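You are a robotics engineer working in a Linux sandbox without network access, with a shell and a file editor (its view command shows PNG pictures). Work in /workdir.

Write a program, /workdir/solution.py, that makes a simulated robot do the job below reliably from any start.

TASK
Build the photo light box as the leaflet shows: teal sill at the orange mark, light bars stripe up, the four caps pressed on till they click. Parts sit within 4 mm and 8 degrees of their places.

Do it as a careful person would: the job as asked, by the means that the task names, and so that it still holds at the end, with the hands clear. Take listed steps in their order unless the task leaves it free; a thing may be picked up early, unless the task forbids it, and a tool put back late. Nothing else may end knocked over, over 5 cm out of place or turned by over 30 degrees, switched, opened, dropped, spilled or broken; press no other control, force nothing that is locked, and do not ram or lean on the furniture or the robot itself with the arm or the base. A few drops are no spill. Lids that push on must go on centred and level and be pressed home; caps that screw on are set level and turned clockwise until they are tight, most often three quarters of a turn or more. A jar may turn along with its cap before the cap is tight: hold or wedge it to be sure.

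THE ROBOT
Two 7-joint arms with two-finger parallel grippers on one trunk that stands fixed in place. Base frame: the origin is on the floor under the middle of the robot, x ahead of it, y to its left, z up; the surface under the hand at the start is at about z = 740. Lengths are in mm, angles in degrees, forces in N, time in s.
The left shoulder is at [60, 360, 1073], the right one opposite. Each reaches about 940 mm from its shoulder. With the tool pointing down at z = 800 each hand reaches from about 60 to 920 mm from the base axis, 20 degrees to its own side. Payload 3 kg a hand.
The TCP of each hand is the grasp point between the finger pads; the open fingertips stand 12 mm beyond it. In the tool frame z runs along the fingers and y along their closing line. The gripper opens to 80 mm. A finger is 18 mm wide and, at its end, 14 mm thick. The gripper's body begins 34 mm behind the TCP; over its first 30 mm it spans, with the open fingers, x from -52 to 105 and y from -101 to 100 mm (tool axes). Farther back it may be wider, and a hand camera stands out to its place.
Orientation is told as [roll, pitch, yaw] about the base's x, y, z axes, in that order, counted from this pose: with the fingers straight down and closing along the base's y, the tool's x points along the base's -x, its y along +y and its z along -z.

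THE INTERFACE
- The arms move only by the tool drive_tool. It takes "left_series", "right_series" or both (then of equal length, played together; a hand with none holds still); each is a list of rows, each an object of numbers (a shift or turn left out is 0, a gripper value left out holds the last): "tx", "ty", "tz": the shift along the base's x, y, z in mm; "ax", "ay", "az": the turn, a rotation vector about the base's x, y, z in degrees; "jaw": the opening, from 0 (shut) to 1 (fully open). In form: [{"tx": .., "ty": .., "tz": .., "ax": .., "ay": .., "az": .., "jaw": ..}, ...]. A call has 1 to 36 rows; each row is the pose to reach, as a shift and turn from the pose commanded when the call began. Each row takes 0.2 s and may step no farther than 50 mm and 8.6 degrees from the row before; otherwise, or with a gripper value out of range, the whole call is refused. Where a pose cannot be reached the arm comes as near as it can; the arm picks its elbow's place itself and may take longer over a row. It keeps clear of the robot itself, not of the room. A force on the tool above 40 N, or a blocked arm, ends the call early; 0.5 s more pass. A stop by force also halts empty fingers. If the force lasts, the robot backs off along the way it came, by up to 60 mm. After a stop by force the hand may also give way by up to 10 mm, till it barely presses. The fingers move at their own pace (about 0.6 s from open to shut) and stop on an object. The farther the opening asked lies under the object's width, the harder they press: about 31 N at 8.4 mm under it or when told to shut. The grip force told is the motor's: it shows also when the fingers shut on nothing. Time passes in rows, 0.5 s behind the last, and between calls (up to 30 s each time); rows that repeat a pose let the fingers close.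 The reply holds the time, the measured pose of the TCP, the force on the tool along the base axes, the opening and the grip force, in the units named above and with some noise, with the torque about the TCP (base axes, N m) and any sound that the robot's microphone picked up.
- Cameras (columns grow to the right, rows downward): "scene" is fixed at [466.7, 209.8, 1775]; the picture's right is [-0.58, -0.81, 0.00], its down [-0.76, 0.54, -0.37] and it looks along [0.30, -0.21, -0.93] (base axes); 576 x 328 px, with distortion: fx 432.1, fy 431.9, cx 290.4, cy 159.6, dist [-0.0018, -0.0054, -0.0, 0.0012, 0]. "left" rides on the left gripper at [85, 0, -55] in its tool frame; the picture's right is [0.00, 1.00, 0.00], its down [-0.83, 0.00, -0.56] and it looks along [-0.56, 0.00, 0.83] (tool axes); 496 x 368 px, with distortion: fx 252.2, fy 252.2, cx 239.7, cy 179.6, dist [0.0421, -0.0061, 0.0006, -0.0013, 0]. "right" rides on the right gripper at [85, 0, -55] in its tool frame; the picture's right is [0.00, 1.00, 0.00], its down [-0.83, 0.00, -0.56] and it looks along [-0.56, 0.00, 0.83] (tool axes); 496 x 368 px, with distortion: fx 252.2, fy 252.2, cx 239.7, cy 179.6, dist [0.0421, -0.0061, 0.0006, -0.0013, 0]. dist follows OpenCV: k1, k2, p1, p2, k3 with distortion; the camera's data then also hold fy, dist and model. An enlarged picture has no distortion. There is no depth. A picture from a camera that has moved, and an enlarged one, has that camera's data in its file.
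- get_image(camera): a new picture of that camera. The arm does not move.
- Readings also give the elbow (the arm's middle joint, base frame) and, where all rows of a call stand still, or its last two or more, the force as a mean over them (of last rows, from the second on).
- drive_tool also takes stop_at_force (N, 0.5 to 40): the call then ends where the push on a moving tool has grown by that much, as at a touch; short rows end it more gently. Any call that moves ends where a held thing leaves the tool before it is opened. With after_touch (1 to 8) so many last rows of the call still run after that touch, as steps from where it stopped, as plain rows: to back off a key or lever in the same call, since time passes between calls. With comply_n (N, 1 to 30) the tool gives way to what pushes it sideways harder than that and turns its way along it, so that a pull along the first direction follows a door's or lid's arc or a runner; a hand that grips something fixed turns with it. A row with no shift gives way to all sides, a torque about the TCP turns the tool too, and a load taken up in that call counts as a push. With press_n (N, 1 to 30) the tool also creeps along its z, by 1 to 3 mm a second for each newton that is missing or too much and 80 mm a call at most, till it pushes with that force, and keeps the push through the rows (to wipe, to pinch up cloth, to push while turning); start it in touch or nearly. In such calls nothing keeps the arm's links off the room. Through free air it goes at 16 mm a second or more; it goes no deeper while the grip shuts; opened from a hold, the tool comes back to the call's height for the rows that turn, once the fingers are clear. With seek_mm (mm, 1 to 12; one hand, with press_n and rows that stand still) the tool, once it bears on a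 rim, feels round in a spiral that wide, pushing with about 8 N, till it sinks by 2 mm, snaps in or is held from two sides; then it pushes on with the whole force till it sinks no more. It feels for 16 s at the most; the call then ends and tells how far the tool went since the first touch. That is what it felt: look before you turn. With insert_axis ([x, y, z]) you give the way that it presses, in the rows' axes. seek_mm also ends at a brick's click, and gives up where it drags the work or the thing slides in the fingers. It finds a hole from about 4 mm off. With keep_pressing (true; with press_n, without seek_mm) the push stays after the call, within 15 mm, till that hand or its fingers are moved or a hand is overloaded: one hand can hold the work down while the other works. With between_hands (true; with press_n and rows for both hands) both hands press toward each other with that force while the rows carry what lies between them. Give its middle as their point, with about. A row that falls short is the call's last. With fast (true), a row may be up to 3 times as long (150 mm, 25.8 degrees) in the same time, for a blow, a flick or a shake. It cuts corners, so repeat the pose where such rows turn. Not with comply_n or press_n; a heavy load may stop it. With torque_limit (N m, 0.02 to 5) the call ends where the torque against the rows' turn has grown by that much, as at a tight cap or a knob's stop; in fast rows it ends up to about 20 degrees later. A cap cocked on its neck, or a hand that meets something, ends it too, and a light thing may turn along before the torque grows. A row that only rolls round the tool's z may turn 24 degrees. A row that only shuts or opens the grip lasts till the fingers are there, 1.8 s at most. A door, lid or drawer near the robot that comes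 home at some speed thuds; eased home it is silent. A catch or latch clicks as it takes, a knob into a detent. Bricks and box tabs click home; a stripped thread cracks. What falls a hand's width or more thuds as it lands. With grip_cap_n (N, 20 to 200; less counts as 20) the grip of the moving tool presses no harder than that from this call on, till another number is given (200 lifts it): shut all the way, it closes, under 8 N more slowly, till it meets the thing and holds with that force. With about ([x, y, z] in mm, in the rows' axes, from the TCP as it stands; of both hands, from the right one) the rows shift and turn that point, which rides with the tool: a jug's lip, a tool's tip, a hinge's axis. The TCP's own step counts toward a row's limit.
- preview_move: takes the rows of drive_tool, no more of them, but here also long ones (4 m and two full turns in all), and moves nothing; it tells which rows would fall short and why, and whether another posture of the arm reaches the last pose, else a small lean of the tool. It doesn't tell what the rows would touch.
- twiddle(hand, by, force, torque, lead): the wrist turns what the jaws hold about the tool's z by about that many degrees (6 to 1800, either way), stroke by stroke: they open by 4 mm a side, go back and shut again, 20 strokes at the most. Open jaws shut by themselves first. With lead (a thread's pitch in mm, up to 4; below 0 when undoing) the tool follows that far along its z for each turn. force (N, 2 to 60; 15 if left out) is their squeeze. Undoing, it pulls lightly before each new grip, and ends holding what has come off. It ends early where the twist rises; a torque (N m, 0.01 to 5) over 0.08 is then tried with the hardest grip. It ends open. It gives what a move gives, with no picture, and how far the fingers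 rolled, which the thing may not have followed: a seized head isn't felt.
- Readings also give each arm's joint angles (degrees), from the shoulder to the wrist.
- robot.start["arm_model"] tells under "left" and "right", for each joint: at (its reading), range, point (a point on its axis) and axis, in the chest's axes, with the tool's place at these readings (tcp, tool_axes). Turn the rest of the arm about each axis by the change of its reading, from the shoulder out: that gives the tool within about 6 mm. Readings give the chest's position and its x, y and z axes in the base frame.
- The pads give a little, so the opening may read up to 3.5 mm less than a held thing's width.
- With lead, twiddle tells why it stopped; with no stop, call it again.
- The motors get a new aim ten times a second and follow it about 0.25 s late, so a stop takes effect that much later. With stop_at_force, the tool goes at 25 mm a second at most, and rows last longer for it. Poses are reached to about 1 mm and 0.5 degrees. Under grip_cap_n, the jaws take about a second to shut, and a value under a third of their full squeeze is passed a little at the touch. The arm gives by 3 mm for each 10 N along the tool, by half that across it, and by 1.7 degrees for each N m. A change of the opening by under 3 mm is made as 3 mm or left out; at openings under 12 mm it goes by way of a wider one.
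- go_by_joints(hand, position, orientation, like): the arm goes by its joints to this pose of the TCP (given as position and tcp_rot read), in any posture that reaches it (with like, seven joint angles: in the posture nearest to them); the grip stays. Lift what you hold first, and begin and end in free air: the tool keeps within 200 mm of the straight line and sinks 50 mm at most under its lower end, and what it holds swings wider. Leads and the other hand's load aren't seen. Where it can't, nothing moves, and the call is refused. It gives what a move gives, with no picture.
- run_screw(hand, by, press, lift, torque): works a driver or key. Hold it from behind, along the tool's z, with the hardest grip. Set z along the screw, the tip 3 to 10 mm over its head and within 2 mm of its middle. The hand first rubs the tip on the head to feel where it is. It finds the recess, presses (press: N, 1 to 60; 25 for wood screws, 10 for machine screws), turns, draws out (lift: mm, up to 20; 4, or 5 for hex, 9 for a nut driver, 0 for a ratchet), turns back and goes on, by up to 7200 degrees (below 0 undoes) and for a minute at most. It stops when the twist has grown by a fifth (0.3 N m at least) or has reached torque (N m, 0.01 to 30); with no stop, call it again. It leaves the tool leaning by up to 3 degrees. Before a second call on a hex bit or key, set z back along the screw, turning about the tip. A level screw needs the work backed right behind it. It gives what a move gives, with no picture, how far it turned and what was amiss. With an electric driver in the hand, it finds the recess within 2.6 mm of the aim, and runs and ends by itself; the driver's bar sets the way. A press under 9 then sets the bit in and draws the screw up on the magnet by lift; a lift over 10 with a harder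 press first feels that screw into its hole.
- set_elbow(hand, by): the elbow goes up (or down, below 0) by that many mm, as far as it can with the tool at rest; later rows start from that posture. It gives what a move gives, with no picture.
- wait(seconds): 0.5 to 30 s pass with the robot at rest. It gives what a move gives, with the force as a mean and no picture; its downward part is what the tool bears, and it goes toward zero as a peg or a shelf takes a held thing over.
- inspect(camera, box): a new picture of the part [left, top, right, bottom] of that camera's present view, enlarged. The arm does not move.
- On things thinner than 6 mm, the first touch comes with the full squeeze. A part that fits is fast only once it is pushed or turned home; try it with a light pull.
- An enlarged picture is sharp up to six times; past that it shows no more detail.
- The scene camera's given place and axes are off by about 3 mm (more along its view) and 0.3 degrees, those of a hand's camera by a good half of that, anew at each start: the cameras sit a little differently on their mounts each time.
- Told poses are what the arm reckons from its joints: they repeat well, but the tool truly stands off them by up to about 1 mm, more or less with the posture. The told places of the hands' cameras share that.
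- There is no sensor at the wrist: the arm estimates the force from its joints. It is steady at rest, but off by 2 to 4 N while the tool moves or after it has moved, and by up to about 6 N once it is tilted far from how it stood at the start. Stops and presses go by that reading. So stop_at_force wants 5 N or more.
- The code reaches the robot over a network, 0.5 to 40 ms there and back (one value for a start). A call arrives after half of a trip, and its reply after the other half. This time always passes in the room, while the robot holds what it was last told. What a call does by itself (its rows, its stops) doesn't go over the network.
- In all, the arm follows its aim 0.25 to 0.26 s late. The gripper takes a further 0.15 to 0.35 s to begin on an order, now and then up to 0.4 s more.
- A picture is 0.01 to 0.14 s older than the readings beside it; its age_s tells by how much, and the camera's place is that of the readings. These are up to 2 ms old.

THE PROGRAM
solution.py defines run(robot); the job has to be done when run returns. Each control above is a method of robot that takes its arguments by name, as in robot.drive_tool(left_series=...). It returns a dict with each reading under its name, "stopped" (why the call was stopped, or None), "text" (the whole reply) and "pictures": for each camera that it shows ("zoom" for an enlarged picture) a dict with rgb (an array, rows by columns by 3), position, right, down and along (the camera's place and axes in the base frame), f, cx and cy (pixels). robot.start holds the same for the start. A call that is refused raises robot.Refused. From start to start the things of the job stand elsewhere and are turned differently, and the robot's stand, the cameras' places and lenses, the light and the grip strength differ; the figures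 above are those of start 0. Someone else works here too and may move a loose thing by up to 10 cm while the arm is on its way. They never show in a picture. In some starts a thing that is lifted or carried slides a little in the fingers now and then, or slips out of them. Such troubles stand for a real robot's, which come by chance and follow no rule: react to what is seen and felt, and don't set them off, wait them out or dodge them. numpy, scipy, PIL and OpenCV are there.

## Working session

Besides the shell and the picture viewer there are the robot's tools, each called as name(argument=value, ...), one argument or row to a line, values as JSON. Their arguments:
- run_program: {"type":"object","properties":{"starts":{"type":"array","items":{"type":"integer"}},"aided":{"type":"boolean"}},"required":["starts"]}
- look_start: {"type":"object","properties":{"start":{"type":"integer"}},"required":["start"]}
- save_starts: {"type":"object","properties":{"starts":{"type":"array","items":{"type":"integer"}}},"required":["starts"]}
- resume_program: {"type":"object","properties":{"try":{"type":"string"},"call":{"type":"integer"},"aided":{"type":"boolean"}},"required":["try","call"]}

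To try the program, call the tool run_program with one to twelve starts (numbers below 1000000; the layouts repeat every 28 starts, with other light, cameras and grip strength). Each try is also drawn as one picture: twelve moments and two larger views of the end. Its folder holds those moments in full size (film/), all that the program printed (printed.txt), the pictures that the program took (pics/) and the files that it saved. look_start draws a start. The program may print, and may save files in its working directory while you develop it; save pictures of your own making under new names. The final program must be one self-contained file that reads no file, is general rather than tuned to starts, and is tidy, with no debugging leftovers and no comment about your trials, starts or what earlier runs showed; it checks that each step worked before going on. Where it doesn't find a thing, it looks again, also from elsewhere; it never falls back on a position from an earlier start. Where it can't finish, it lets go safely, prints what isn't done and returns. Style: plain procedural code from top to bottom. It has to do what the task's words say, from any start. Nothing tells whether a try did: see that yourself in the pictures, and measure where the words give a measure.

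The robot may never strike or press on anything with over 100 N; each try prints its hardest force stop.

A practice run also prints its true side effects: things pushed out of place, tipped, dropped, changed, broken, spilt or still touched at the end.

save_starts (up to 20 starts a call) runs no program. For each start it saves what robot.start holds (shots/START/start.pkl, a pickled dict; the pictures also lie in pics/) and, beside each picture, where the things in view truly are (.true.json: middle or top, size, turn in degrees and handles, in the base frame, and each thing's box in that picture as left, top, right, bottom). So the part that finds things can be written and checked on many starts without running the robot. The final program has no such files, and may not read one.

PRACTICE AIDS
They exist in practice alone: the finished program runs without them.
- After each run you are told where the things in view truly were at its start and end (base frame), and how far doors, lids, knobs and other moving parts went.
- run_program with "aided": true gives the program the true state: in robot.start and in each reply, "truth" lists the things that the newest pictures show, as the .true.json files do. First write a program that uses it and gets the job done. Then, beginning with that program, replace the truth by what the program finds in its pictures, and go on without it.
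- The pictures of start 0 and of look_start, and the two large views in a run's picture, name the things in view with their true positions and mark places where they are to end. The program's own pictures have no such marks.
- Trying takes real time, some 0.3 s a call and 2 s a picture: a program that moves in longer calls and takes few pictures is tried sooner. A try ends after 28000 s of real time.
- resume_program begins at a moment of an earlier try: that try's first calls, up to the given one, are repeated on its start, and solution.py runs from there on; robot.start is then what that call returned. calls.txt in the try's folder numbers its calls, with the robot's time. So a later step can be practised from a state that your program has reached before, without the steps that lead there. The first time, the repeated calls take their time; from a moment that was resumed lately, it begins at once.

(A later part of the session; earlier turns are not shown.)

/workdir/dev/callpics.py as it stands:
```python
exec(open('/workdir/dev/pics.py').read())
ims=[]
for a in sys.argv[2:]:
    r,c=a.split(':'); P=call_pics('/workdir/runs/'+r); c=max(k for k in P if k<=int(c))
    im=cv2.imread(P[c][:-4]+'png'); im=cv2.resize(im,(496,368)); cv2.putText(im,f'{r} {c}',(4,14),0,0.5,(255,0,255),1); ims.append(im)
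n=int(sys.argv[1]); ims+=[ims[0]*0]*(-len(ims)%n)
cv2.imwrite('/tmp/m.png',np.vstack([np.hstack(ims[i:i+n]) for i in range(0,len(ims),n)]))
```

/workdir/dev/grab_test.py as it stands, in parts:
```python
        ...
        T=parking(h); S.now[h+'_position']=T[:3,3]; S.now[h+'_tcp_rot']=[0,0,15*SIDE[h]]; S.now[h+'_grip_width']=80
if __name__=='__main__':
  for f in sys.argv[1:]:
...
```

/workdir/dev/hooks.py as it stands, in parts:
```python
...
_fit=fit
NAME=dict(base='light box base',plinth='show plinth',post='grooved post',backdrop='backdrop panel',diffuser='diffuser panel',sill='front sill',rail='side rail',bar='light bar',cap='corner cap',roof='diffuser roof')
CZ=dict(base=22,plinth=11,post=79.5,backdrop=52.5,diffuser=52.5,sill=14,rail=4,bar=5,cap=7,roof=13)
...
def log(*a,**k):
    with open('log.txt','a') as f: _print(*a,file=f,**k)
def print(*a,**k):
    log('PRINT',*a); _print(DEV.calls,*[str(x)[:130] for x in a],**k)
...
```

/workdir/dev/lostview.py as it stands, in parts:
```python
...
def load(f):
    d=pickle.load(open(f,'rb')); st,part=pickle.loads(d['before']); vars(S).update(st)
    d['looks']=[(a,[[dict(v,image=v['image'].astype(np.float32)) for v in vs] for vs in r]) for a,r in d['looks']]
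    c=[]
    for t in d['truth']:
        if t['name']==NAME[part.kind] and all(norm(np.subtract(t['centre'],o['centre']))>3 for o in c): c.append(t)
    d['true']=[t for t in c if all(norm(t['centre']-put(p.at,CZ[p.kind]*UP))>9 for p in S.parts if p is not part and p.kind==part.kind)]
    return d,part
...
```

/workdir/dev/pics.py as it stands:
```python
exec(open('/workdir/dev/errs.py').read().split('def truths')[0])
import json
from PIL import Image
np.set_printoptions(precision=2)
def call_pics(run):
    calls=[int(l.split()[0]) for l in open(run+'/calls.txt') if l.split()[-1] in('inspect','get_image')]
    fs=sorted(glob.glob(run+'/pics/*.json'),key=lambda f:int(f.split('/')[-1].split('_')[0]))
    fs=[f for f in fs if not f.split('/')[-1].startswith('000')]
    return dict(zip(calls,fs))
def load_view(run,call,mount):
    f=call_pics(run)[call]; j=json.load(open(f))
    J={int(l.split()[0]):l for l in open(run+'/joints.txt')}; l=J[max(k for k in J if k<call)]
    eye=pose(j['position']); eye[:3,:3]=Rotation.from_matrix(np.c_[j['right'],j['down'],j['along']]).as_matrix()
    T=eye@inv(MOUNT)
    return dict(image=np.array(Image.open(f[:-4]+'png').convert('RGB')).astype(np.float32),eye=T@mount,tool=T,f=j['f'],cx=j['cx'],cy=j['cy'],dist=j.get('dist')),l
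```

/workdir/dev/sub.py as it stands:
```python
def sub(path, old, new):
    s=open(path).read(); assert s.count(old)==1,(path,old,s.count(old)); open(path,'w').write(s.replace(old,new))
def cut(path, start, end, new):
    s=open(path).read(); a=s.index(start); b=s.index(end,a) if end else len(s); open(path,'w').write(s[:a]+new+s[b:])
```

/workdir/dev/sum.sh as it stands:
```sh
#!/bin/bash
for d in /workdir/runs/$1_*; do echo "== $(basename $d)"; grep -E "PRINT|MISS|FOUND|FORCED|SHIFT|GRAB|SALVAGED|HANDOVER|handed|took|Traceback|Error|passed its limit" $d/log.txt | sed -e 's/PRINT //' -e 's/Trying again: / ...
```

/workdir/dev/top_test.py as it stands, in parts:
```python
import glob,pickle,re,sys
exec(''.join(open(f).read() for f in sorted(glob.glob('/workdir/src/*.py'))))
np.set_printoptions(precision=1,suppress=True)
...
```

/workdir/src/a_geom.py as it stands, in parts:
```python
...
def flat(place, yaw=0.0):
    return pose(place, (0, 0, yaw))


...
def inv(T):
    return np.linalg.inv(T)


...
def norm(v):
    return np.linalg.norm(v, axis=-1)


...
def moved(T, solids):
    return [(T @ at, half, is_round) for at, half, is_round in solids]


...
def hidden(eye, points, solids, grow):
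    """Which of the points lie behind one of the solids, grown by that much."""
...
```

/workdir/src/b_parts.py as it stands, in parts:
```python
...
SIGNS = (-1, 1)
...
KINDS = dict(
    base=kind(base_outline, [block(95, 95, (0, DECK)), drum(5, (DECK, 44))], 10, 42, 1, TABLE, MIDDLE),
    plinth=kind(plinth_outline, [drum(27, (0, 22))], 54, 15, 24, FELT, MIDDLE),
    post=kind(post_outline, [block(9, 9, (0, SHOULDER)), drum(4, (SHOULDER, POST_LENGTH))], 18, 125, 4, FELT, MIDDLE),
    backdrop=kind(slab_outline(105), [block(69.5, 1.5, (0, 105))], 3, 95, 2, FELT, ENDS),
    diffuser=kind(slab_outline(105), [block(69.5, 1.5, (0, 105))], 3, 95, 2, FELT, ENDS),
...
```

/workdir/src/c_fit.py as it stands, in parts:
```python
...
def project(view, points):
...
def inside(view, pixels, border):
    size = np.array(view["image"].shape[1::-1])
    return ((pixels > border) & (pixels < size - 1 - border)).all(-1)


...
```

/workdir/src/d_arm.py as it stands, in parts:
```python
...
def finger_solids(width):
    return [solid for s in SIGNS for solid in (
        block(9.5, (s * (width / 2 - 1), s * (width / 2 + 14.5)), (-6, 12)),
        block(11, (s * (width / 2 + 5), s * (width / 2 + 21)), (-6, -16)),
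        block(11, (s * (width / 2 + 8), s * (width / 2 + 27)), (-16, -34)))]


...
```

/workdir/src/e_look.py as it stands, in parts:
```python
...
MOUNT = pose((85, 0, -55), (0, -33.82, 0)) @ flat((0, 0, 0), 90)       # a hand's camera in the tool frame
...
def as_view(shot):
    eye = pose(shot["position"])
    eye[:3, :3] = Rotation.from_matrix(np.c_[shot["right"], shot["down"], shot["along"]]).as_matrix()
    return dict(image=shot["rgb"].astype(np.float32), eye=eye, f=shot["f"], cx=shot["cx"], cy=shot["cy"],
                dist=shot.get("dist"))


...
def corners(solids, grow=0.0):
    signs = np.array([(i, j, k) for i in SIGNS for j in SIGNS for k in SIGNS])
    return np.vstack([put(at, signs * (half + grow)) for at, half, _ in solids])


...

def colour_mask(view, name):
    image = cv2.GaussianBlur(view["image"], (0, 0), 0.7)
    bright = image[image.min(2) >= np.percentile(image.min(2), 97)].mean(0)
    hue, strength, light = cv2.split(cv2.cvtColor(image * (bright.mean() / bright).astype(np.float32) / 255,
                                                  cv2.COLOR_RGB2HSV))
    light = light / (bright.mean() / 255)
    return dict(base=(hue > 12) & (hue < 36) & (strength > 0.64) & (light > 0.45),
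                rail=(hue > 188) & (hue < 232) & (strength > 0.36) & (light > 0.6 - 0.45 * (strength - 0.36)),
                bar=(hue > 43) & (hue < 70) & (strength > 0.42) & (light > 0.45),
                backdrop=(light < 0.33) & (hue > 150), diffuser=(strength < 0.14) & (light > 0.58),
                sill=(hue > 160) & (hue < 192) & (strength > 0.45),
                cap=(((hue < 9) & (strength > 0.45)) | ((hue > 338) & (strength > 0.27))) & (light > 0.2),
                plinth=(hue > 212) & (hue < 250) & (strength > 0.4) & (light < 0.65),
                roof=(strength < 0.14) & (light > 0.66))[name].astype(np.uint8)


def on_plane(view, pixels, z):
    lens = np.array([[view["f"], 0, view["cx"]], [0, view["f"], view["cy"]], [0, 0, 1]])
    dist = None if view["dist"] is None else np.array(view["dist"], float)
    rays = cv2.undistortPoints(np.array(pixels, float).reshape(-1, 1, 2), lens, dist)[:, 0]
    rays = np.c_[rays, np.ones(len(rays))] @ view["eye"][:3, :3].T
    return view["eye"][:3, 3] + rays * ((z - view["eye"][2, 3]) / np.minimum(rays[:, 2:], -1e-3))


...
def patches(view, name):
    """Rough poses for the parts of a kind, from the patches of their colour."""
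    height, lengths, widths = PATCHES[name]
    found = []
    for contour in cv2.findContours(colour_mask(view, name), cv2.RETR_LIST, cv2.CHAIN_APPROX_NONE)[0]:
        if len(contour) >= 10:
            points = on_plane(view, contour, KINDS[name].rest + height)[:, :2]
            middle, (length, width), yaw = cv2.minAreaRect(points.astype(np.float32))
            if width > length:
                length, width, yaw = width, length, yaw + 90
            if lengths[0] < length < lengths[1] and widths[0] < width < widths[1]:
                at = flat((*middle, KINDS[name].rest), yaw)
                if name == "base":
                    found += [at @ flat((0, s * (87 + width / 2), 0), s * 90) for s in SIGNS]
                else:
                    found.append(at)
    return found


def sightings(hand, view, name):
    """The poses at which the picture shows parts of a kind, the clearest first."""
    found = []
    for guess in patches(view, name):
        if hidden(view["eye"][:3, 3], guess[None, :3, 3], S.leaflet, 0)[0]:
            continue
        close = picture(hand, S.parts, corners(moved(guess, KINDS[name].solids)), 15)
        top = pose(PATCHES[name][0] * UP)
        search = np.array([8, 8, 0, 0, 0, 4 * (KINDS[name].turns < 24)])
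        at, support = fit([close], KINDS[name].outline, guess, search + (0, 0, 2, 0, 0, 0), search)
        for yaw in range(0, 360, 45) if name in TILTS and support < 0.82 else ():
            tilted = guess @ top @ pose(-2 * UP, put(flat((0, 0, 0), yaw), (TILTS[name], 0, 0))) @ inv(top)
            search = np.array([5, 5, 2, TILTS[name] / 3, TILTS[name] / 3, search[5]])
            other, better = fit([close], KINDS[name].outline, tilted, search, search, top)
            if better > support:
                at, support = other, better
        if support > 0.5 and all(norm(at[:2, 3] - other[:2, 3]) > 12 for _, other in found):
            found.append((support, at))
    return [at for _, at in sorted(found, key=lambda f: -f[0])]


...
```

```bash
cd /workdir; bash dev/sum.sh 028
```

```text
== 028_start56
FORCED DROP backdrop 8 217
FOUND backdrop [881.36 290.86 764.46] tilt 92 23s ('err', ([-7.64,  1.86,  1.46]), 90)
again no hand can bring the backdrop to its place
GAVE UP backdrop no hand can bring the backdrop to its place
FORCED DROP diffuser 6 260
FOUND diffuser [705.37 296.59 774.7 ] tilt 78 20s ('err', ([-0.63,  1.59, -0.3 ]), 102)
FORCED DROP diffuser 14 302
FOUND diffuser [731.2  220.77 756.74] tilt 91 38s ('err', ([ -0.8 ,   4.77, -17.26]), 90)
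  choose took 8s
GRAB diffuser left cost 12 skew 60 lean 0 depth 12 rise 79 upright True open 35 tooltilt 18 edge [756.73 293.87 785.22] call 357
again the diffuser is not where it was
FOUND diffuser [676.39 307.31 772.05] tilt 83 22s ('err', ([-0.61,  1.31,  0.05]), 98)
  choose took 6s
GRAB diffuser left cost 11 skew 55 lean 0 depth 12 rise 79 upright True open 31 tooltilt 28 edge [728.96 324.32 778.84] call 390
SALVAGED 404
GRAB diffuser left cost 32 skew 65 lean 0 depth 7 rise 117 upright False open 29 tooltilt 19 edge [752.16 297.14 763.1 ] call 429
again the diffuser is not where it was
FOUND diffuser [717.45 192.37 768.42] tilt 90 19s ('err', ([-0.55,  1.37, -0.58]), 90)
GRAB diffuser left cost 15 skew -50 lean 0 depth 17 rise 77 upright True open 34 tooltilt 43 edge [644.25 208.13 783.57] call 460
again the left arm fell short
again the diffuser is not where it was
FOUND diffuser [851.05 273.35 764.79] tilt 87 17s ('err', ([ 0.05,  1.35, -0.21]), 87)
  choose took 7s
GRAB diffuser left cost 26 skew 65 lean -20 depth 7 rise 92 upright True open 29 tooltilt 31 edge [849.66 349.73 765.33] call 509
SALVAGED 535
again the sill is not where it was
FOUND sill [727.78 288.57 761.22] tilt 8 61s ('err', ([-0.22,  0.57, -0.78]), 7)
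FORCED DROP sill 8 607
FOUND sill [714.41 290.39 761.95] tilt 106 202s ('err', ([-0.59,  1.39, -0.05]), 105)
  choose took 8s
GRAB sill left cost 29 skew 60 lean 0 depth 12 rise 20 upright True open 35 tooltilt 14 edge [727.83 291.55 765.76] call 716
again the sill is not where it was
FOUND sill [850.61 190.96 761.64] tilt 1 64s ('err', ([-0.39,  0.96, -0.36]), 180)
again the rail is not where it was
FOUND rail [829.2  307.95 751.33] tilt 0 89s ('err', ([ 0.2 ,  0.95, -0.67]), 0)
again the rail is not where it was
FOUND rail [796.92 351.13 751.63] tilt 1 45s ('err', ([-0.08,  1.13, -0.37]), 180)
again the rail is not where it was
FOUND rail [788.41 278.16 750.93] tilt 1 45s ('err', ([-40.59, -28.84,  -1.07]), 0)
again the rail is not where it was
FOUND rail [829.04 308.01 752.01] tilt 0 37s ('err', ([0.04, 1.01, 0.01]), 0)
again the rail is not where it was
GAVE UP rail the rail is not where it was
== 028_start57
FORCED DROP backdrop 10 218
FOUND backdrop [890.18 244.57 756.04] tilt 74 20s ('err', ([ 1.18, -0.43,  1.04]), 74)
again no hand can bring the backdrop to its place
GAVE UP backdrop no hand can bring the backdrop to its place
FORCED DROP diffuser 2 260
FOUND diffuser [740.79 269.72 800.52] tilt 8 20s ('err', ([ 0.79, -0.28,  0.52]), 7)
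FORCED DROP diffuser 4 341
FOUND diffuser [744.98 268.73 764.62] tilt 90 21s ('err', ([0.98, 0.73, 1.62]), 90)
GRAB diffuser left cost 31 skew 65 lean 0 depth 7 rise 126 upright False open 29 tooltilt 25 edge [753.11 337.75 764.67] call 373
HANDOVER left 384
  handed 2.6
HANDOVER right 395
  handed 2.4
  STOP 418 stopped in row 2 (left hand): the force on the tool passed its limit at 42 N (the readings are from after the stop)
again the left arm was stopped while lining up
again the diffuser is not where it was
FOUND diffuser [794.45 241.54 769.41] tilt 78 20s ('err', ([1.45, 0.54, 1.41]), 102)
GRAB diffuser left cost 13 skew 65 lean -20 depth 17 rise 80 upright True open 50 tooltilt 21 edge [839.65 271.72 781.42] call 454
again the diffuser is not where it was
FOUND diffuser [794.69 241.61 769.48] tilt 78 18s ('err', ([0.69, 0.61, 1.48]), 101)
GRAB diffuser left cost 14 skew 65 lean -20 depth 17 rise 81 upright True open 50 tooltilt 22 edge [840.03 271.82 780.89] call 489
again the diffuser is not where it was
GAVE UP diffuser the diffuser is not where it was
again the sill is not where it was
FOUND sill [548.55 -96.19 836.83] tilt 90 177s ('err', ([-277.45, -397.19,   74.83]), 7)
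  choose took 5s
again no hand can bring the sill to its place
GAVE UP sill no hand can bring the sill to its place
again the rail is not where it was
FOUND rail [828.96 353.44 761.3 ] tilt 1 106s ('err', ([0.96, 0.44, 1.3 ]), 0)
FORCED DROP rail 13 654
FOUND rail [775.99 310.75 771.91] tilt 13 50s ('err', ([ 0.99, -0.25,  0.91]), 13)
again the rail is not where it was
FOUND rail [775.91 310.   771.  ] tilt 13 50s ('err', ([ 0.91, -0.  , -0.  ]), 13)
again the rail is not where it was
FOUND rail [853.08 399.84 760.92] tilt 1 52s ('err', ([ 1.08, -0.16,  0.92]), 0)
again the rail is not where it was
FOUND rail [775.85 308.14 766.72] tilt 10 50s ('err', ([0.85, 0.14, 1.72]), 10)
again the rail is not where it was
FOUND rail [776.   307.95 765.84] tilt 10 30s ('err', ([ 1.  , -0.05,  0.84]), 10)
again the rail is not where it was
FOUND rail [775.85 308.05 765.78] tilt 10 39s ('err', ([0.85, 0.05, 0.78]), 10)
again the rail is not where it was
FOUND rail [775.93 308.13 765.94] tilt 10 40s ('err', ([0.93, 0.13, 0.94]), 10)
again the rail is not where it was
GAVE UP rail the rail is not where it was
== 028_start58
again the base is not where it was
      4 again the base was not found
GAVE UP plinth the base was not found
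      5 again the base was not found
GAVE UP post the base was not found
== 028_start59
FORCED DROP backdrop 14 226
FOUND backdrop [825.7  199.69 800.44] tilt 7 22s ('err', ([-0.3 , -0.31,  0.44]), 7)
FORCED DROP diffuser 12 299
FOUND diffuser [680.53  60.13 765.07] tilt 76 16s ('err', ([-0.47,  0.13,  1.07]), 76)
FORCED DROP diffuser 3 339
FOUND diffuser [771.17 231.3  764.69] tilt 90 20s ('err', ([0.17, 0.3 , 1.69]), 90)
  choose took 7s
GRAB diffuser left cost 32 skew 65 lean 0 depth 7 rise 127 upright False open 29 tooltilt 25 edge [794.04 301.77 764.23] call 371
HANDOVER left 382
  handed 2.6
HANDOVER right 393
  handed 2.4
SALVAGED 415
GRAB diffuser left cost 33 skew -65 lean 0 depth 7 rise 119 upright False open 29 tooltilt 27 edge [611.79  76.55 764.24] call 436
again the diffuser is not where it was
FOUND diffuser [694.03  59.63 764.66] tilt 76 18s ('err', ([0.03, 0.63, 1.66]), 75)
again no hand can bring the diffuser to its place
GAVE UP diffuser no hand can bring the diffuser to its place
FORCED DROP sill 7 489
FOUND sill [711.26 248.99 762.89] tilt 6 66s ('err', ([ 0.26, -0.01,  0.89]), 5)
FORCED DROP rail 13 566
FOUND rail [646.06 130.85 752.59] tilt 2 41s ('err', ([ 0.06, -0.15,  0.59]), 0)
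FORCED DROP rail 1 611
FOUND rail [633.63 108.84 757.51] tilt 16 33s ('err', ([-0.37, -0.16,  0.51]), 16)
GRAB rail right cost 30 skew -30 lean 40 depth 7 rise 0 upright True open 37 tooltilt 41 edge [560.7  108.29 762.61] call 640
SALVAGED 652
FOUND rail [633.07 110.55 757.47] tilt 17 74s ('err', ([ 0.07, -0.45,  0.47]), 16)
  choose took 8s
GRAB rail right cost 30 skew -30 lean 40 depth 7 rise 0 upright True open 37 tooltilt 41 edge [560.15 109.82 762.66] call 685
SALVAGED 695
FOUND rail [632.32 106.46 752.11] tilt 76 48s ('err', ([ 0.32, -8.54, -3.89]), 16)
  choose took 8s
GRAB rail right cost 40 skew -25 lean 40 depth 7 rise 0 upright False open 22 tooltilt 40 edge [559.51 107.03 764.29] call 728
again the rail is not where it was
FOUND rail [632.93 108.75 752.57] tilt 87 65s ('err', ([ 0.93, -6.25, -3.43]), 16)
  choose took 6s
GRAB rail left cost 29 skew -5 lean -40 depth 7 rise 0 upright False open 20 tooltilt 49 edge [545.98 106.06 753.87] call 764
again the rail is not where it was
FOUND rail [636.71 111.7  754.72] tilt 47 92s ('err', ([-0.29, -5.3 , -3.28]), 11)
  choose took 8s
again no hand can bring the rail to its place
GAVE UP rail no hand can bring the rail to its place
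== 028_start60
FORCED DROP backdrop 2 206
FOUND backdrop [908.66 236.21 749.71] tilt 79 20s ('err', ([-0.34,  0.21, -5.29]), 74)
again no hand can bring the backdrop to its place
GAVE UP backdrop no hand can bring the backdrop to its place
FORCED DROP diffuser 4 249
FOUND diffuser [789.64 254.   818.27] tilt 84 18s ('err', ([ 3.64, 10.  , 18.27]), 39)
  choose took 9s
GRAB diffuser left cost 12 skew 25 lean -20 depth 17 rise 20 upright True open 22 tooltilt 55 edge [764.07 301.27 872.57] call 281
again the diffuser is not where it was
FOUND diffuser [799.   252.07 796.25] tilt 24 73s ('err', ([13.  ,  8.07, -3.75]), 39)
FORCED DROP diffuser 14 403
FOUND diffuser [637.9  197.33 770.58] tilt 86 20s ('err', ([ 0.9 , -0.67,  0.58]), 94)
again the diffuser is not where it was
FOUND diffuser [812.58 243.41 800.63] tilt 7 19s ('err', ([0.58, 0.41, 0.63]), 7)
GRAB diffuser left cost 16 skew -65 lean 0 depth 12 rise 99 upright True open 40 tooltilt 30 edge [574.71 188.08 763.76] call 507
again the diffuser is not where it was
FOUND diffuser [686.99  99.97 750.19] tilt 90 25s ('err', ([ 0.99, -0.03,  1.19]), 90)
  choose took 6s
again no hand can bring the diffuser to its place
GAVE UP diffuser no hand can bring the diffuser to its place
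again the sill is not where it was
FOUND sill [709.34 265.32 762.26] tilt 1 59s ('err', ([0.34, 0.32, 0.26]), 0)
FORCED DROP sill 10 602
FOUND sill [709.3  266.12 762.46] tilt 1 63s ('err', ([0.3 , 0.12, 0.46]), 0)
again the rail is not where it was
FOUND rail [566.63 232.15 749.08] tilt 9 50s ('err', ([0.63, 0.15, 0.08]), 8)
again the rail is not where it was
FOUND rail [648.09 213.92 755.62] tilt 2 49s ('err', ([ 1.09, -0.08,  0.62]), 2)
FORCED DROP rail 2 751
FOUND rail [648.57 215.87 754.61] tilt 3 51s ('err', ([0.57, 0.87, 0.61]), 3)
FORCED DROP rail 2 826
FOUND rail [570.84 232.25 748.61] tilt 12 48s ('err', ([ 0.84,  0.25, -0.39]), 12)
again the rail is not where it was
FOUND rail [553.78 258.45 744.26] tilt 1 57s ('err', ([0.78, 0.45, 0.26]), 0)
FORCED DROP bar 2 940
FOUND bar [ 595.48 -358.64  761.21] tilt 1 84s ('err', ([0.48, 1.36, 0.21]), 0)
FORCED DROP bar 2 1018
FOUND bar [ 648.34 -359.38  761.7 ] tilt 1 72s ('err', ([0.34, 0.62, 0.7 ]), 0)
END
== 028_start61
FORCED DROP backdrop 10 196
FOUND backdrop [660.42 613.77 764.43] tilt 64 18s ('err', ([ 0.42, -0.23,  0.43]), 64)
GRAB backdrop left cost 12 skew -35 lean 0 depth 12 rise 46 upright True open 22 tooltilt 29 edge [608.37 584.24 787.76] call 224
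SALVAGED 245
FORCED DROP diffuser 12 277
FOUND diffuser [438.52 630.11 800.78] tilt 7 18s ('err', ([0.52, 0.11, 0.78]), 7)
FORCED DROP diffuser 14 350
FOUND diffuser [553.51 517.27 763.81] tilt 90 21s ('err', ([ 0.51, -0.73, -0.19]), 90)
GRAB diffuser left cost 15 skew 60 lean 0 depth 12 rise 89 upright True open 35 tooltilt 32 edge [562.42 592.26 775.36] call 378
again the diffuser is not where it was
FOUND diffuser [470.3  583.9  770.19] tilt 83 24s ('err', ([ 0.3 , -0.1 ,  1.19]), 97)
GRAB diffuser left cost 10 skew 55 lean 0 depth 17 rise 78 upright True open 38 tooltilt 30 edge [426.05 628.43 783.75] call 427
SALVAGED 454
FORCED DROP sill 13 489
FOUND sill [406.92 555.19 749.91] tilt 91 39s ('err', ([-0.08, -0.81,  0.91]), 90)
  choose took 6s
again no hand can bring the sill to its place
GAVE UP sill no hand can bring the sill to its place
FORCED DROP rail 13 528
FOUND rail [547.42 474.77 750.24] tilt 17 49s ('err', ([ 0.42, -0.23,  0.24]), 18)
FORCED DROP rail 5 567
FOUND rail [410.42 547.9  757.83] tilt 8 55s ('err', ([ 0.42, -0.1 ,  0.83]), 9)
FORCED DROP bar 15 677
FOUND bar [733.28 101.3  758.69] tilt 124 362s ('err', ([-43.72, -31.7 ,  -2.31]), 0)
again the bar is not where it was
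FOUND bar [740.27 175.03 772.14] tilt 1 90s ('err', ([0.27, 0.03, 1.14]), 0)
FORCED DROP bar 4 839
FOUND bar [741.37 174.09 772.14] tilt 1 63s ('err', ([0.37, 0.09, 1.14]), 0)
   MISS 900
again the bar did not go in
   MISS 919
again the bar did not go in
GAVE UP bar the bar did not go in
```

```bash
cd /workdir; grep -n "" runs/028_start58/log.txt | sed -n 25,75p | cut -c1-150
```

```text
25:  fit25 sightings sup 0.87 at [ 759.45 -307.85  748.72] d [0.08 0.05 0.72] [ 0.  0. -0.]
26:  fit26 sightings sup 0.85 at [ 723.01 -379.28  748.51] d [-0.53 -1.24  0.51] [-0.  0. -0.]
27:  fit27 sightings sup 0.88 at [ 716.28 -462.79  748.56] d [-0.99 -0.95  0.56] [-0. -0. -0.]
28:  fit28 sightings sup 0.91 at [ 816.21 -416.55  747.63] d [ 0.36 -1.87 -0.37] [ 0.   -0.    0.14]
29:  fit29 measure sup 0.97 at [695.3  -91.84 739.82] d [-0.27  0.04  0.08] [-0.08 -0.01 -0.04]
30:PRINT again the base is not where it was
31:PRINT again the base was not found
32:PRINT again the base was not found
33:PRINT again the base was not found
34:PRINT again the base was not found
35:PRINT GAVE UP plinth the base was not found
36:== checkpoint gave up call 129 t 173.3
37:PRINT again the base was not found
38:PRINT again the base was not found
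39:PRINT again the base was not found
40:PRINT again the base was not found
41:PRINT again the base was not found
42:PRINT GAVE UP post the base was not found
43:== checkpoint gave up call 193 t 262.8
```

```bash
cd /workdir; sed -n 58,80p runs/028_start58/calls.txt | tr '\n' ';'; tail -n +45 runs/028_start58/joints.txt | head -20 | cut -c1-150; python3 dev/callpics.py 3 028_start58:62 028_start58:70 028_start58:74 028_start58:78 028_start58:82 028_start58:86
```

```text
58 82.4 s drive_tool;59 84.1 s drive_tool;60 85.1 s wait;61 85.1 s get_image;62 85.2 s inspect;63 85.3 s inspect;64 85.5 s inspect;65 85.6 s inspect;66 85.8 s inspect;67 85.9 s inspect;68 86.1 s inspect;69 87.9 s drive_tool;70 91.0 s drive_tool;71 91.0 s inspect;72 93.1 s drive_tool;73 94.8 s drive_tool;74 96.1 s drive_tool;75 98.1 s wait;76 99.4 s drive_tool;77 103.5 s drive_tool;78 105.9 s drive_tool;79 107.6 s drive_tool;80 108.6 s wait;79 drive_tool [594.2, -134.8, 1079.5] [0.4, 0.0, 22.5] [24.9, 5.1, -2.3, 110.8, 0.6, 64.0, 0.0] [-1.5, -0.6, 0.0] 80.1
80 wait [594.2, -134.8, 1079.5] [0.4, 0.0, 22.5] [24.9, 5.1, -2.3, 110.8, 0.6, 64.0, 0.0] [-1.6, -0.4, -0.3] 80.1
82 drive_tool [654.1, -194.0, 1080.7] [-0.1, 0.0, 68.1] [17.9, 11.6, -2.4, 102.1, 0.5, 66.3, -52.8] [-0.8, 0.0, -1.2] 80.1
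83 wait [654.0, -193.9, 1080.8] [-0.1, 0.0, 68.0] [17.9, 11.5, -2.4, 102.1, 0.4, 66.3, -52.7] [-0.5, -0.1, -1.3] 80.1
85 drive_tool [738.4, -192.5, 1079.9] [-0.2, -0.1, 112.9] [14.2, 27.4, -0.5, 79.0, 0.4, 73.5, -99.2] [-0.1, -1.7, -0.5] 80.1
86 wait [738.3, -192.5, 1080.0] [-0.2, -0.1, 112.8] [14.2, 27.3, -0.5, 79.0, 0.4, 73.5, -99.2] [0.2, -1.5, -0.4] 80.1
88 drive_tool [781.5, -138.1, 1079.6] [0.1, 0.1, 157.9] [13.3, 43.1, 7.1, 53.5, -5.0, 83.6, -138.9] [-1.1, -0.1, -0.2] 80.1
89 wait [781.5, -138.2, 1079.9] [0.1, 0.1, 157.9] [13.3, 43.1, 7.1, 53.5, -5.0, 83.6, -138.9] [-1.2, -0.1, -0.1] 80.1
91 wait [781.5, -138.2, 1079.8] [0.1, 0.1, 157.9] [13.3, 43.1, 7.1, 53.5, -5.0, 83.6, -138.9] [-0.8, 0.0, 0.0] 80.1
92 drive_tool [594.7, -134.6, 1079.9] [0.1, 0.0, 22.8] [26.5, 5.2, -3.7, 110.7, 0.5, 64.1, -0.3] [-1.5, -0.3, 0.1] 80.1
93 wait [594.8, -134.6, 1079.9] [0.1, 0.0, 22.9] [26.5, 5.2, -3.7, 110.7, 0.5, 64.1, -0.4] [-1.6, -0.3, 0.2] 80.1
95 drive_tool [653.7, -193.8, 1079.9] [0.1, -0.1, 68.0] [19.2, 11.6, -3.9, 102.2, 1.0, 66.4, -53.0] [-1.2, -0.5, -0.7] 80.1
96 wait [653.7, -193.7, 1080.0] [0.1, -0.1, 67.9] [19.2, 11.6, -3.9, 102.2, 1.0, 66.3, -52.9] [-1.1, -0.5, -0.5] 80.1
98 drive_tool [737.6, -193.2, 1080.2] [0.1, 0.2, 112.6] [16.1, 27.4, -2.9, 78.9, 1.1, 73.8, -99.4] [-0.6, -0.7, 0.5] 80.1
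99 wait [737.5, -193.2, 1080.3] [0.1, 0.2, 113.1] [16.0, 27.3, -2.8, 79.0, 1.1, 73.8, -99.8] [-0.6, -0.5, -0.2] 80.1
101 drive_tool [782.8, -138.3, 1079.7] [-0.3, 0.0, 157.8] [14.2, 43.3, 5.2, 53.0, -3.3, 83.6, -139.5] [-0.7, -0.4, 0.2] 80.1
102 wait [782.8, -138.4, 1079.9] [-0.3, 0.0, 157.7] [14.2, 43.3, 5.1, 53.1, -3.3, 83.6, -139.4] [-0.7, -0.3, 0.4] 80.1
104 wait [782.8, -138.4, 1079.9] [-0.3, 0.0, 157.7] [14.2, 43.3, 5.1, 53.1, -3.3, 83.6, -139.4] [-0.9, -0.4, 0.3] 80.1
105 drive_tool [593.6, -134.4, 1080.0] [0.2, 0.1, 22.8] [28.4, 5.1, -5.7, 110.8, 0.8, 64.2, -0.5] [-1.4, -1.3, -0.7] 80.1
106 wait [593.7, -134.4, 1080.0] [0.2, 0.1, 22.9] [28.4, 5.1, -5.7, 110.8, 0.8, 64.2, -0.6] [-1.4, -1.3, -0.8] 80.1
```

View /tmp/m.png

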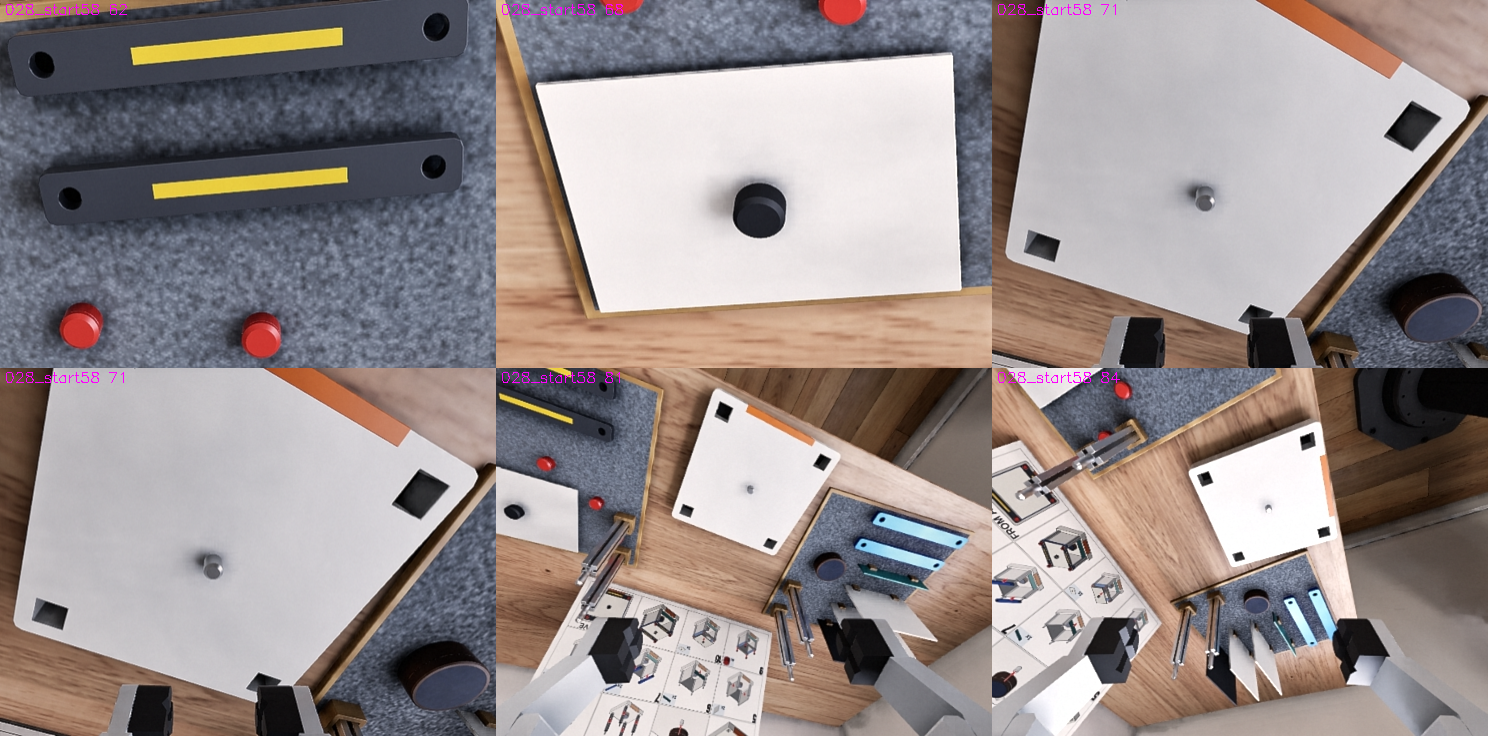

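```bash
cd /workdir; cat dev/pics.py; cat runs/028_start58/pics/006_left.json | head -c 900; echo; head -c 600 runs/028_start58/truth.txt; echo; ls -d runs/*/truth.txt | wc -l; ls shots | tr '\n' ' '; df -h /workdir | tail -1
```

```text
exec(open('/workdir/dev/errs.py').read().split('def truths')[0])
import json
from PIL import Image
np.set_printoptions(precision=2)
def call_pics(run):
    calls=[int(l.split()[0]) for l in open(run+'/calls.txt') if l.split()[-1] in('inspect','get_image')]
    fs=sorted(glob.glob(run+'/pics/*.json'),key=lambda f:int(f.split('/')[-1].split('_')[0]))
    fs=[f for f in fs if not f.split('/')[-1].startswith('000')]
    return dict(zip(calls,fs))
def load_view(run,call,mount):
    f=call_pics(run)[call]; j=json.load(open(f))
    J={int(l.split()[0]):l for l in open(run+'/joints.txt')}; l=J[max(k for k in J if k<call)]
    eye=pose(j['position']); eye[:3,:3]=Rotation.from_matrix(np.c_[j['right'],j['down'],j['along']]).as_matrix()
    T=eye@inv(MOUNT)
    return dict(image=np.array(Image.open(f[:-4]+'png').convert('RGB')).astype(np.float32),eye=T@mount,tool=T,f=j['f'],cx=j['cx'],cy=j['cy'],dist=j.get('dist')),l
{"position": [521.0, 289.1, 1134.8], "right": [0.1461, 0.9893, 0.001], "down": [0.8168, -0.1211, 0.5641], "along": [0.5582, -0.0816, -0.8257], "f": 252.2, "cx": 239.7, "cy": 179.6, "fy": 252.2, "dist": [0.0421, -0.0061, 0.0006, -0.0013, 0], "model": "radial", "age_s": 0.027}
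5 fit1 tNone held None: light box base [696.0, -91.0, 762.0] -92.0 0; show plinth [724.0, 110.0, 759.0] -58.0 0; grooved post [871.0, 81.0, 827.0] -85.0 0; grooved post [849.0, -256.0, 827.0] -86.0 0; grooved post [802.0, 75.0, 827.0] -85.0 0; grooved post [779.0, -261.0, 827.0] -86.0 0; backdrop panel [859.0, 248.0, 800.0] -85.0 3; diffuser panel [804.0, 243.0, 800.0] -85.0 3; diffuser panel [749.0, 238.0, 800.0] -85.0 3; front sill [697.0, 234.0, 762.0] -85.0 0; side rail [651.0, 208.0, 760.0] -85.0 0; light bar [649.0, -381.0, 761.0] -86.0 0; side rail [600.0, 204.0, 760.0] -85.0 0; light b
65
0 1 10 11 12 13 14 15 16 17 18 19 2 3 4 5 6 7 8 9 /dev/vda        252G   12G   70G  15% /
```

```bash
cd /workdir; cat > dev/recall.py <<'E'
import sys,glob,json,re,os,pickle
exec(''.join(open(f).read() for f in sorted(glob.glob('/workdir/src/*.py'))))
from PIL import Image
NAME={'light box base':'base','show plinth':'plinth','side rail':'rail','light bar':'bar','corner cap':'cap','diffuser roof':'roof','grooved post':'post','backdrop panel':'backdrop','diffuser panel':'diffuser','front sill':'sill'}
def call_pics(run):
    calls=[(int(l.split()[0]),l.split()[-1]) for l in open(run+'/calls.txt') if l.split()[-1] in('inspect','get_image')]
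    fs=sorted(glob.glob(run+'/pics/*.json'),key=lambda f:int(f.split('/')[-1].split('_')[0]))
    fs=[f for f in fs if not f.split('/')[-1].startswith('000')]
    return {c:f for (c,k),f in zip(calls,fs) if k=='get_image'}
def data():
    seen=set()
    for tf in sorted(glob.glob('/workdir/runs/*/truth.txt')):
        run=os.path.dirname(tf); P=call_pics(run)
        if not os.path.exists(run+'/log.txt') or 'RESUME' in open(run+'/log.txt').read(200): continue
        for l in open(tf):
            c=int(l.split()[0])
            if c not in P or c>(int(os.environ.get('LAST',200))) or 'held None' not in l: continue
            j=json.load(open(P[c]))
            if j['position'][2]<1100 or 'scene' in P[c] or (run.split('_')[1],c) in seen: continue
            seen.add((run.split('_')[1],c))
            T=[(NAME[m[0].strip()],np.array(eval(m[1])),float(m[2]),float(m[3])) for m in re.findall(r'([a-z ]+) (\[[^\]]*\]) (\S+) ([\d.]+)',l.split(': ',1)[1])]
            j['rgb']=np.array(Image.open(P[c][:-4]+'png').convert('RGB')); yield run.split('/')[-1],c,P[c],as_view(j),T
if __name__=='__main__':
    from collections import Counter
    tot,hit,extra,miss=Counter(),Counter(),Counter(),[]; n=0
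    for run,c,f,v,T in data():
        n+=1; tool_=v['eye']@inv(MOUNT); fing=moved(tool_,finger_solids(80))
        for name in ('base','rail','bar','cap','plinth','roof'):
            ps=patches(v,name); mine=[t for t in T if t[0]==name]
            extra[name]+=sum(all(norm(p[:2,3]-t[1][:2])>20 for t in mine) for p in ps)
            for _,ctr,yaw,tilt in mine:
                at=flat((*ctr[:2],KINDS[name].rest),yaw); pts=corners(moved(at,KINDS[name].solids[:1]))
                if tilt>20 or ctr[2]>770 or not inside(v,project(v,pts),3).all() or hidden(v['eye'][:3,3],pts,fing,3).any() or norm(ctr-v['eye'][:3,3])>560: continue
                tot[name]+=1; ok=any(norm(p[:2,3]-ctr[:2])<(9 if name=='cap' else 15) for p in ps); hit[name]+=ok
                if not ok: miss.append((name,run,c,f,project(v,ctr[None])[0]))
    print(n,'pictures'); [print(k,hit[k],'/',tot[k],'extra',extra[k]) for k in tot]
    pickle.dump(miss,open('/tmp/miss.pkl','wb'))
E
cat > dev/missview.py <<'E'
import pickle,cv2,numpy as np,sys
M=[m for m in pickle.load(open('/tmp/miss.pkl','rb')) if m[0] in sys.argv[1].split(',')]; r=int(sys.argv[2]); ims=[]
M=M[::len(M)//40+1]
for name,run,c,f,u in M:
    im=cv2.getRectSubPix(cv2.imread(f[:-4]+'png'),(2*r,2*r),(float(u[0]),float(u[1]))); im=cv2.resize(im,(200,200)); cv2.putText(im,f'{run} {c}',(2,12),0,0.42,(255,0,255),1); ims.append(im)
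ims+=[ims[0]*0]*(-len(ims)%8); cv2.imwrite('/tmp/m.png',np.vstack([np.hstack(ims[i:i+8]) for i in range(0,len(ims),8)]))
E
OMP_NUM_THREADS=1 python3 dev/recall.py; python3 dev/missview.py base,rail,bar,roof,plinth 75
```

```text
293 pictures
rail 169 / 198 extra 0
plinth 111 / 142 extra 20
base 42 / 114 extra 102
bar 230 / 255 extra 0
cap 145 / 159 extra 636
roof 105 / 105 extra 37
```

View /tmp/m.png

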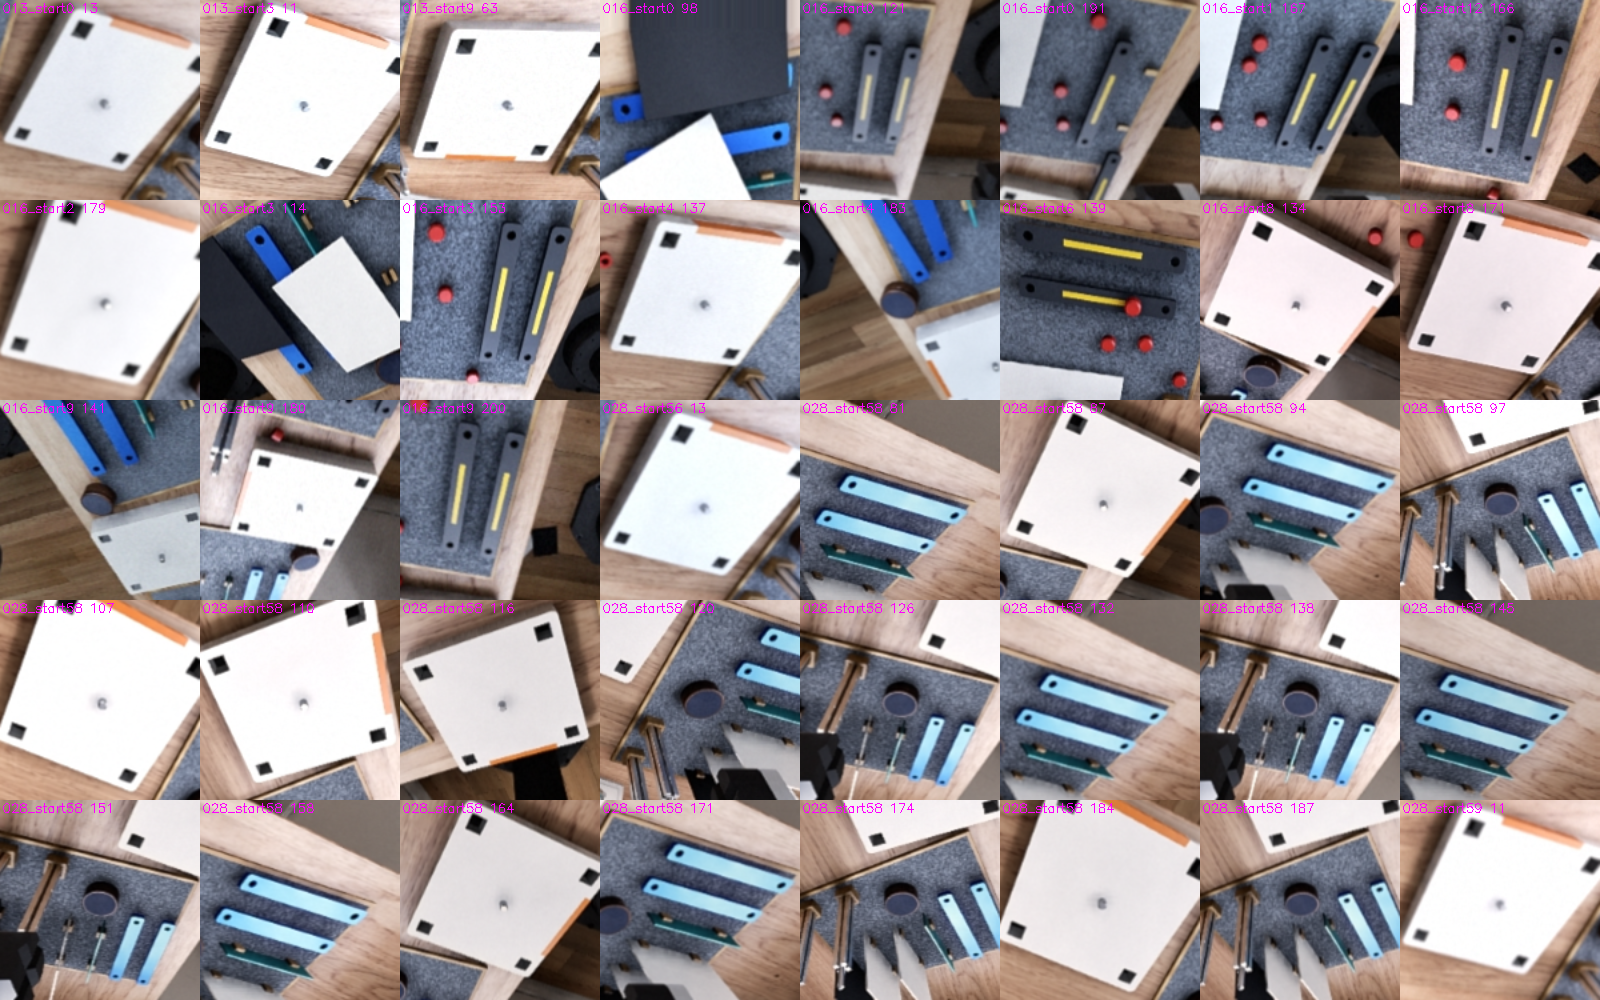

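```bash
cd /workdir; python3 - <<'E'
exec(open('dev/sub.py').read())
sub('src/e_look.py','''def colour_mask(view, name):
''','''def colour_mask(view, name, gain=1.0):
    """Where the picture has the colour of that kind of part; a gain over 1 makes up for glare."""
''')
sub('src/e_look.py','''    light = light / (bright.mean() / 255)
''','''    light, strength = light / (bright.mean() / 255), gain * strength
''')
cut('src/e_look.py','''    found = []
    for contour in cv2.findContours(colour_mask(view, name)''','def sightings','''    found = []
    for gain in (1, 1.2, 1.45, 1.75, 0.85):
        for contour in cv2.findContours(colour_mask(view, name, gain), cv2.RETR_LIST, cv2.CHAIN_APPROX_NONE)[0]:
            if len(contour) < 10:
                continue
            points = on_plane(view, contour, KINDS[name].rest + height)[:, :2]
            middle, (length, width), yaw = cv2.minAreaRect(points.astype(np.float32))
            if width > length:
                length, width, yaw = width, length, yaw + 90
            at = flat((*middle, KINDS[name].rest), yaw)
            poses = [at @ flat((0, s * (87 + width / 2), 0), s * 90) for s in SIGNS] if name == "base" else [at]
            if lengths[0] < length < lengths[1] and widths[0] < width < widths[1]:
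                found += [T for T in poses if all(norm((T - other)[:3, 3]) > 6 for other in found)]
    return found


''')
E
OMP_NUM_THREADS=1 python3 dev/recall.py; python3 dev/missview.py base,rail,bar,roof,plinth,cap 75
```

```text
293 pictures
rail 190 / 198 extra 17
plinth 141 / 142 extra 175
base 95 / 114 extra 1294
bar 247 / 255 extra 0
cap 145 / 159 extra 786
roof 105 / 105 extra 70
```

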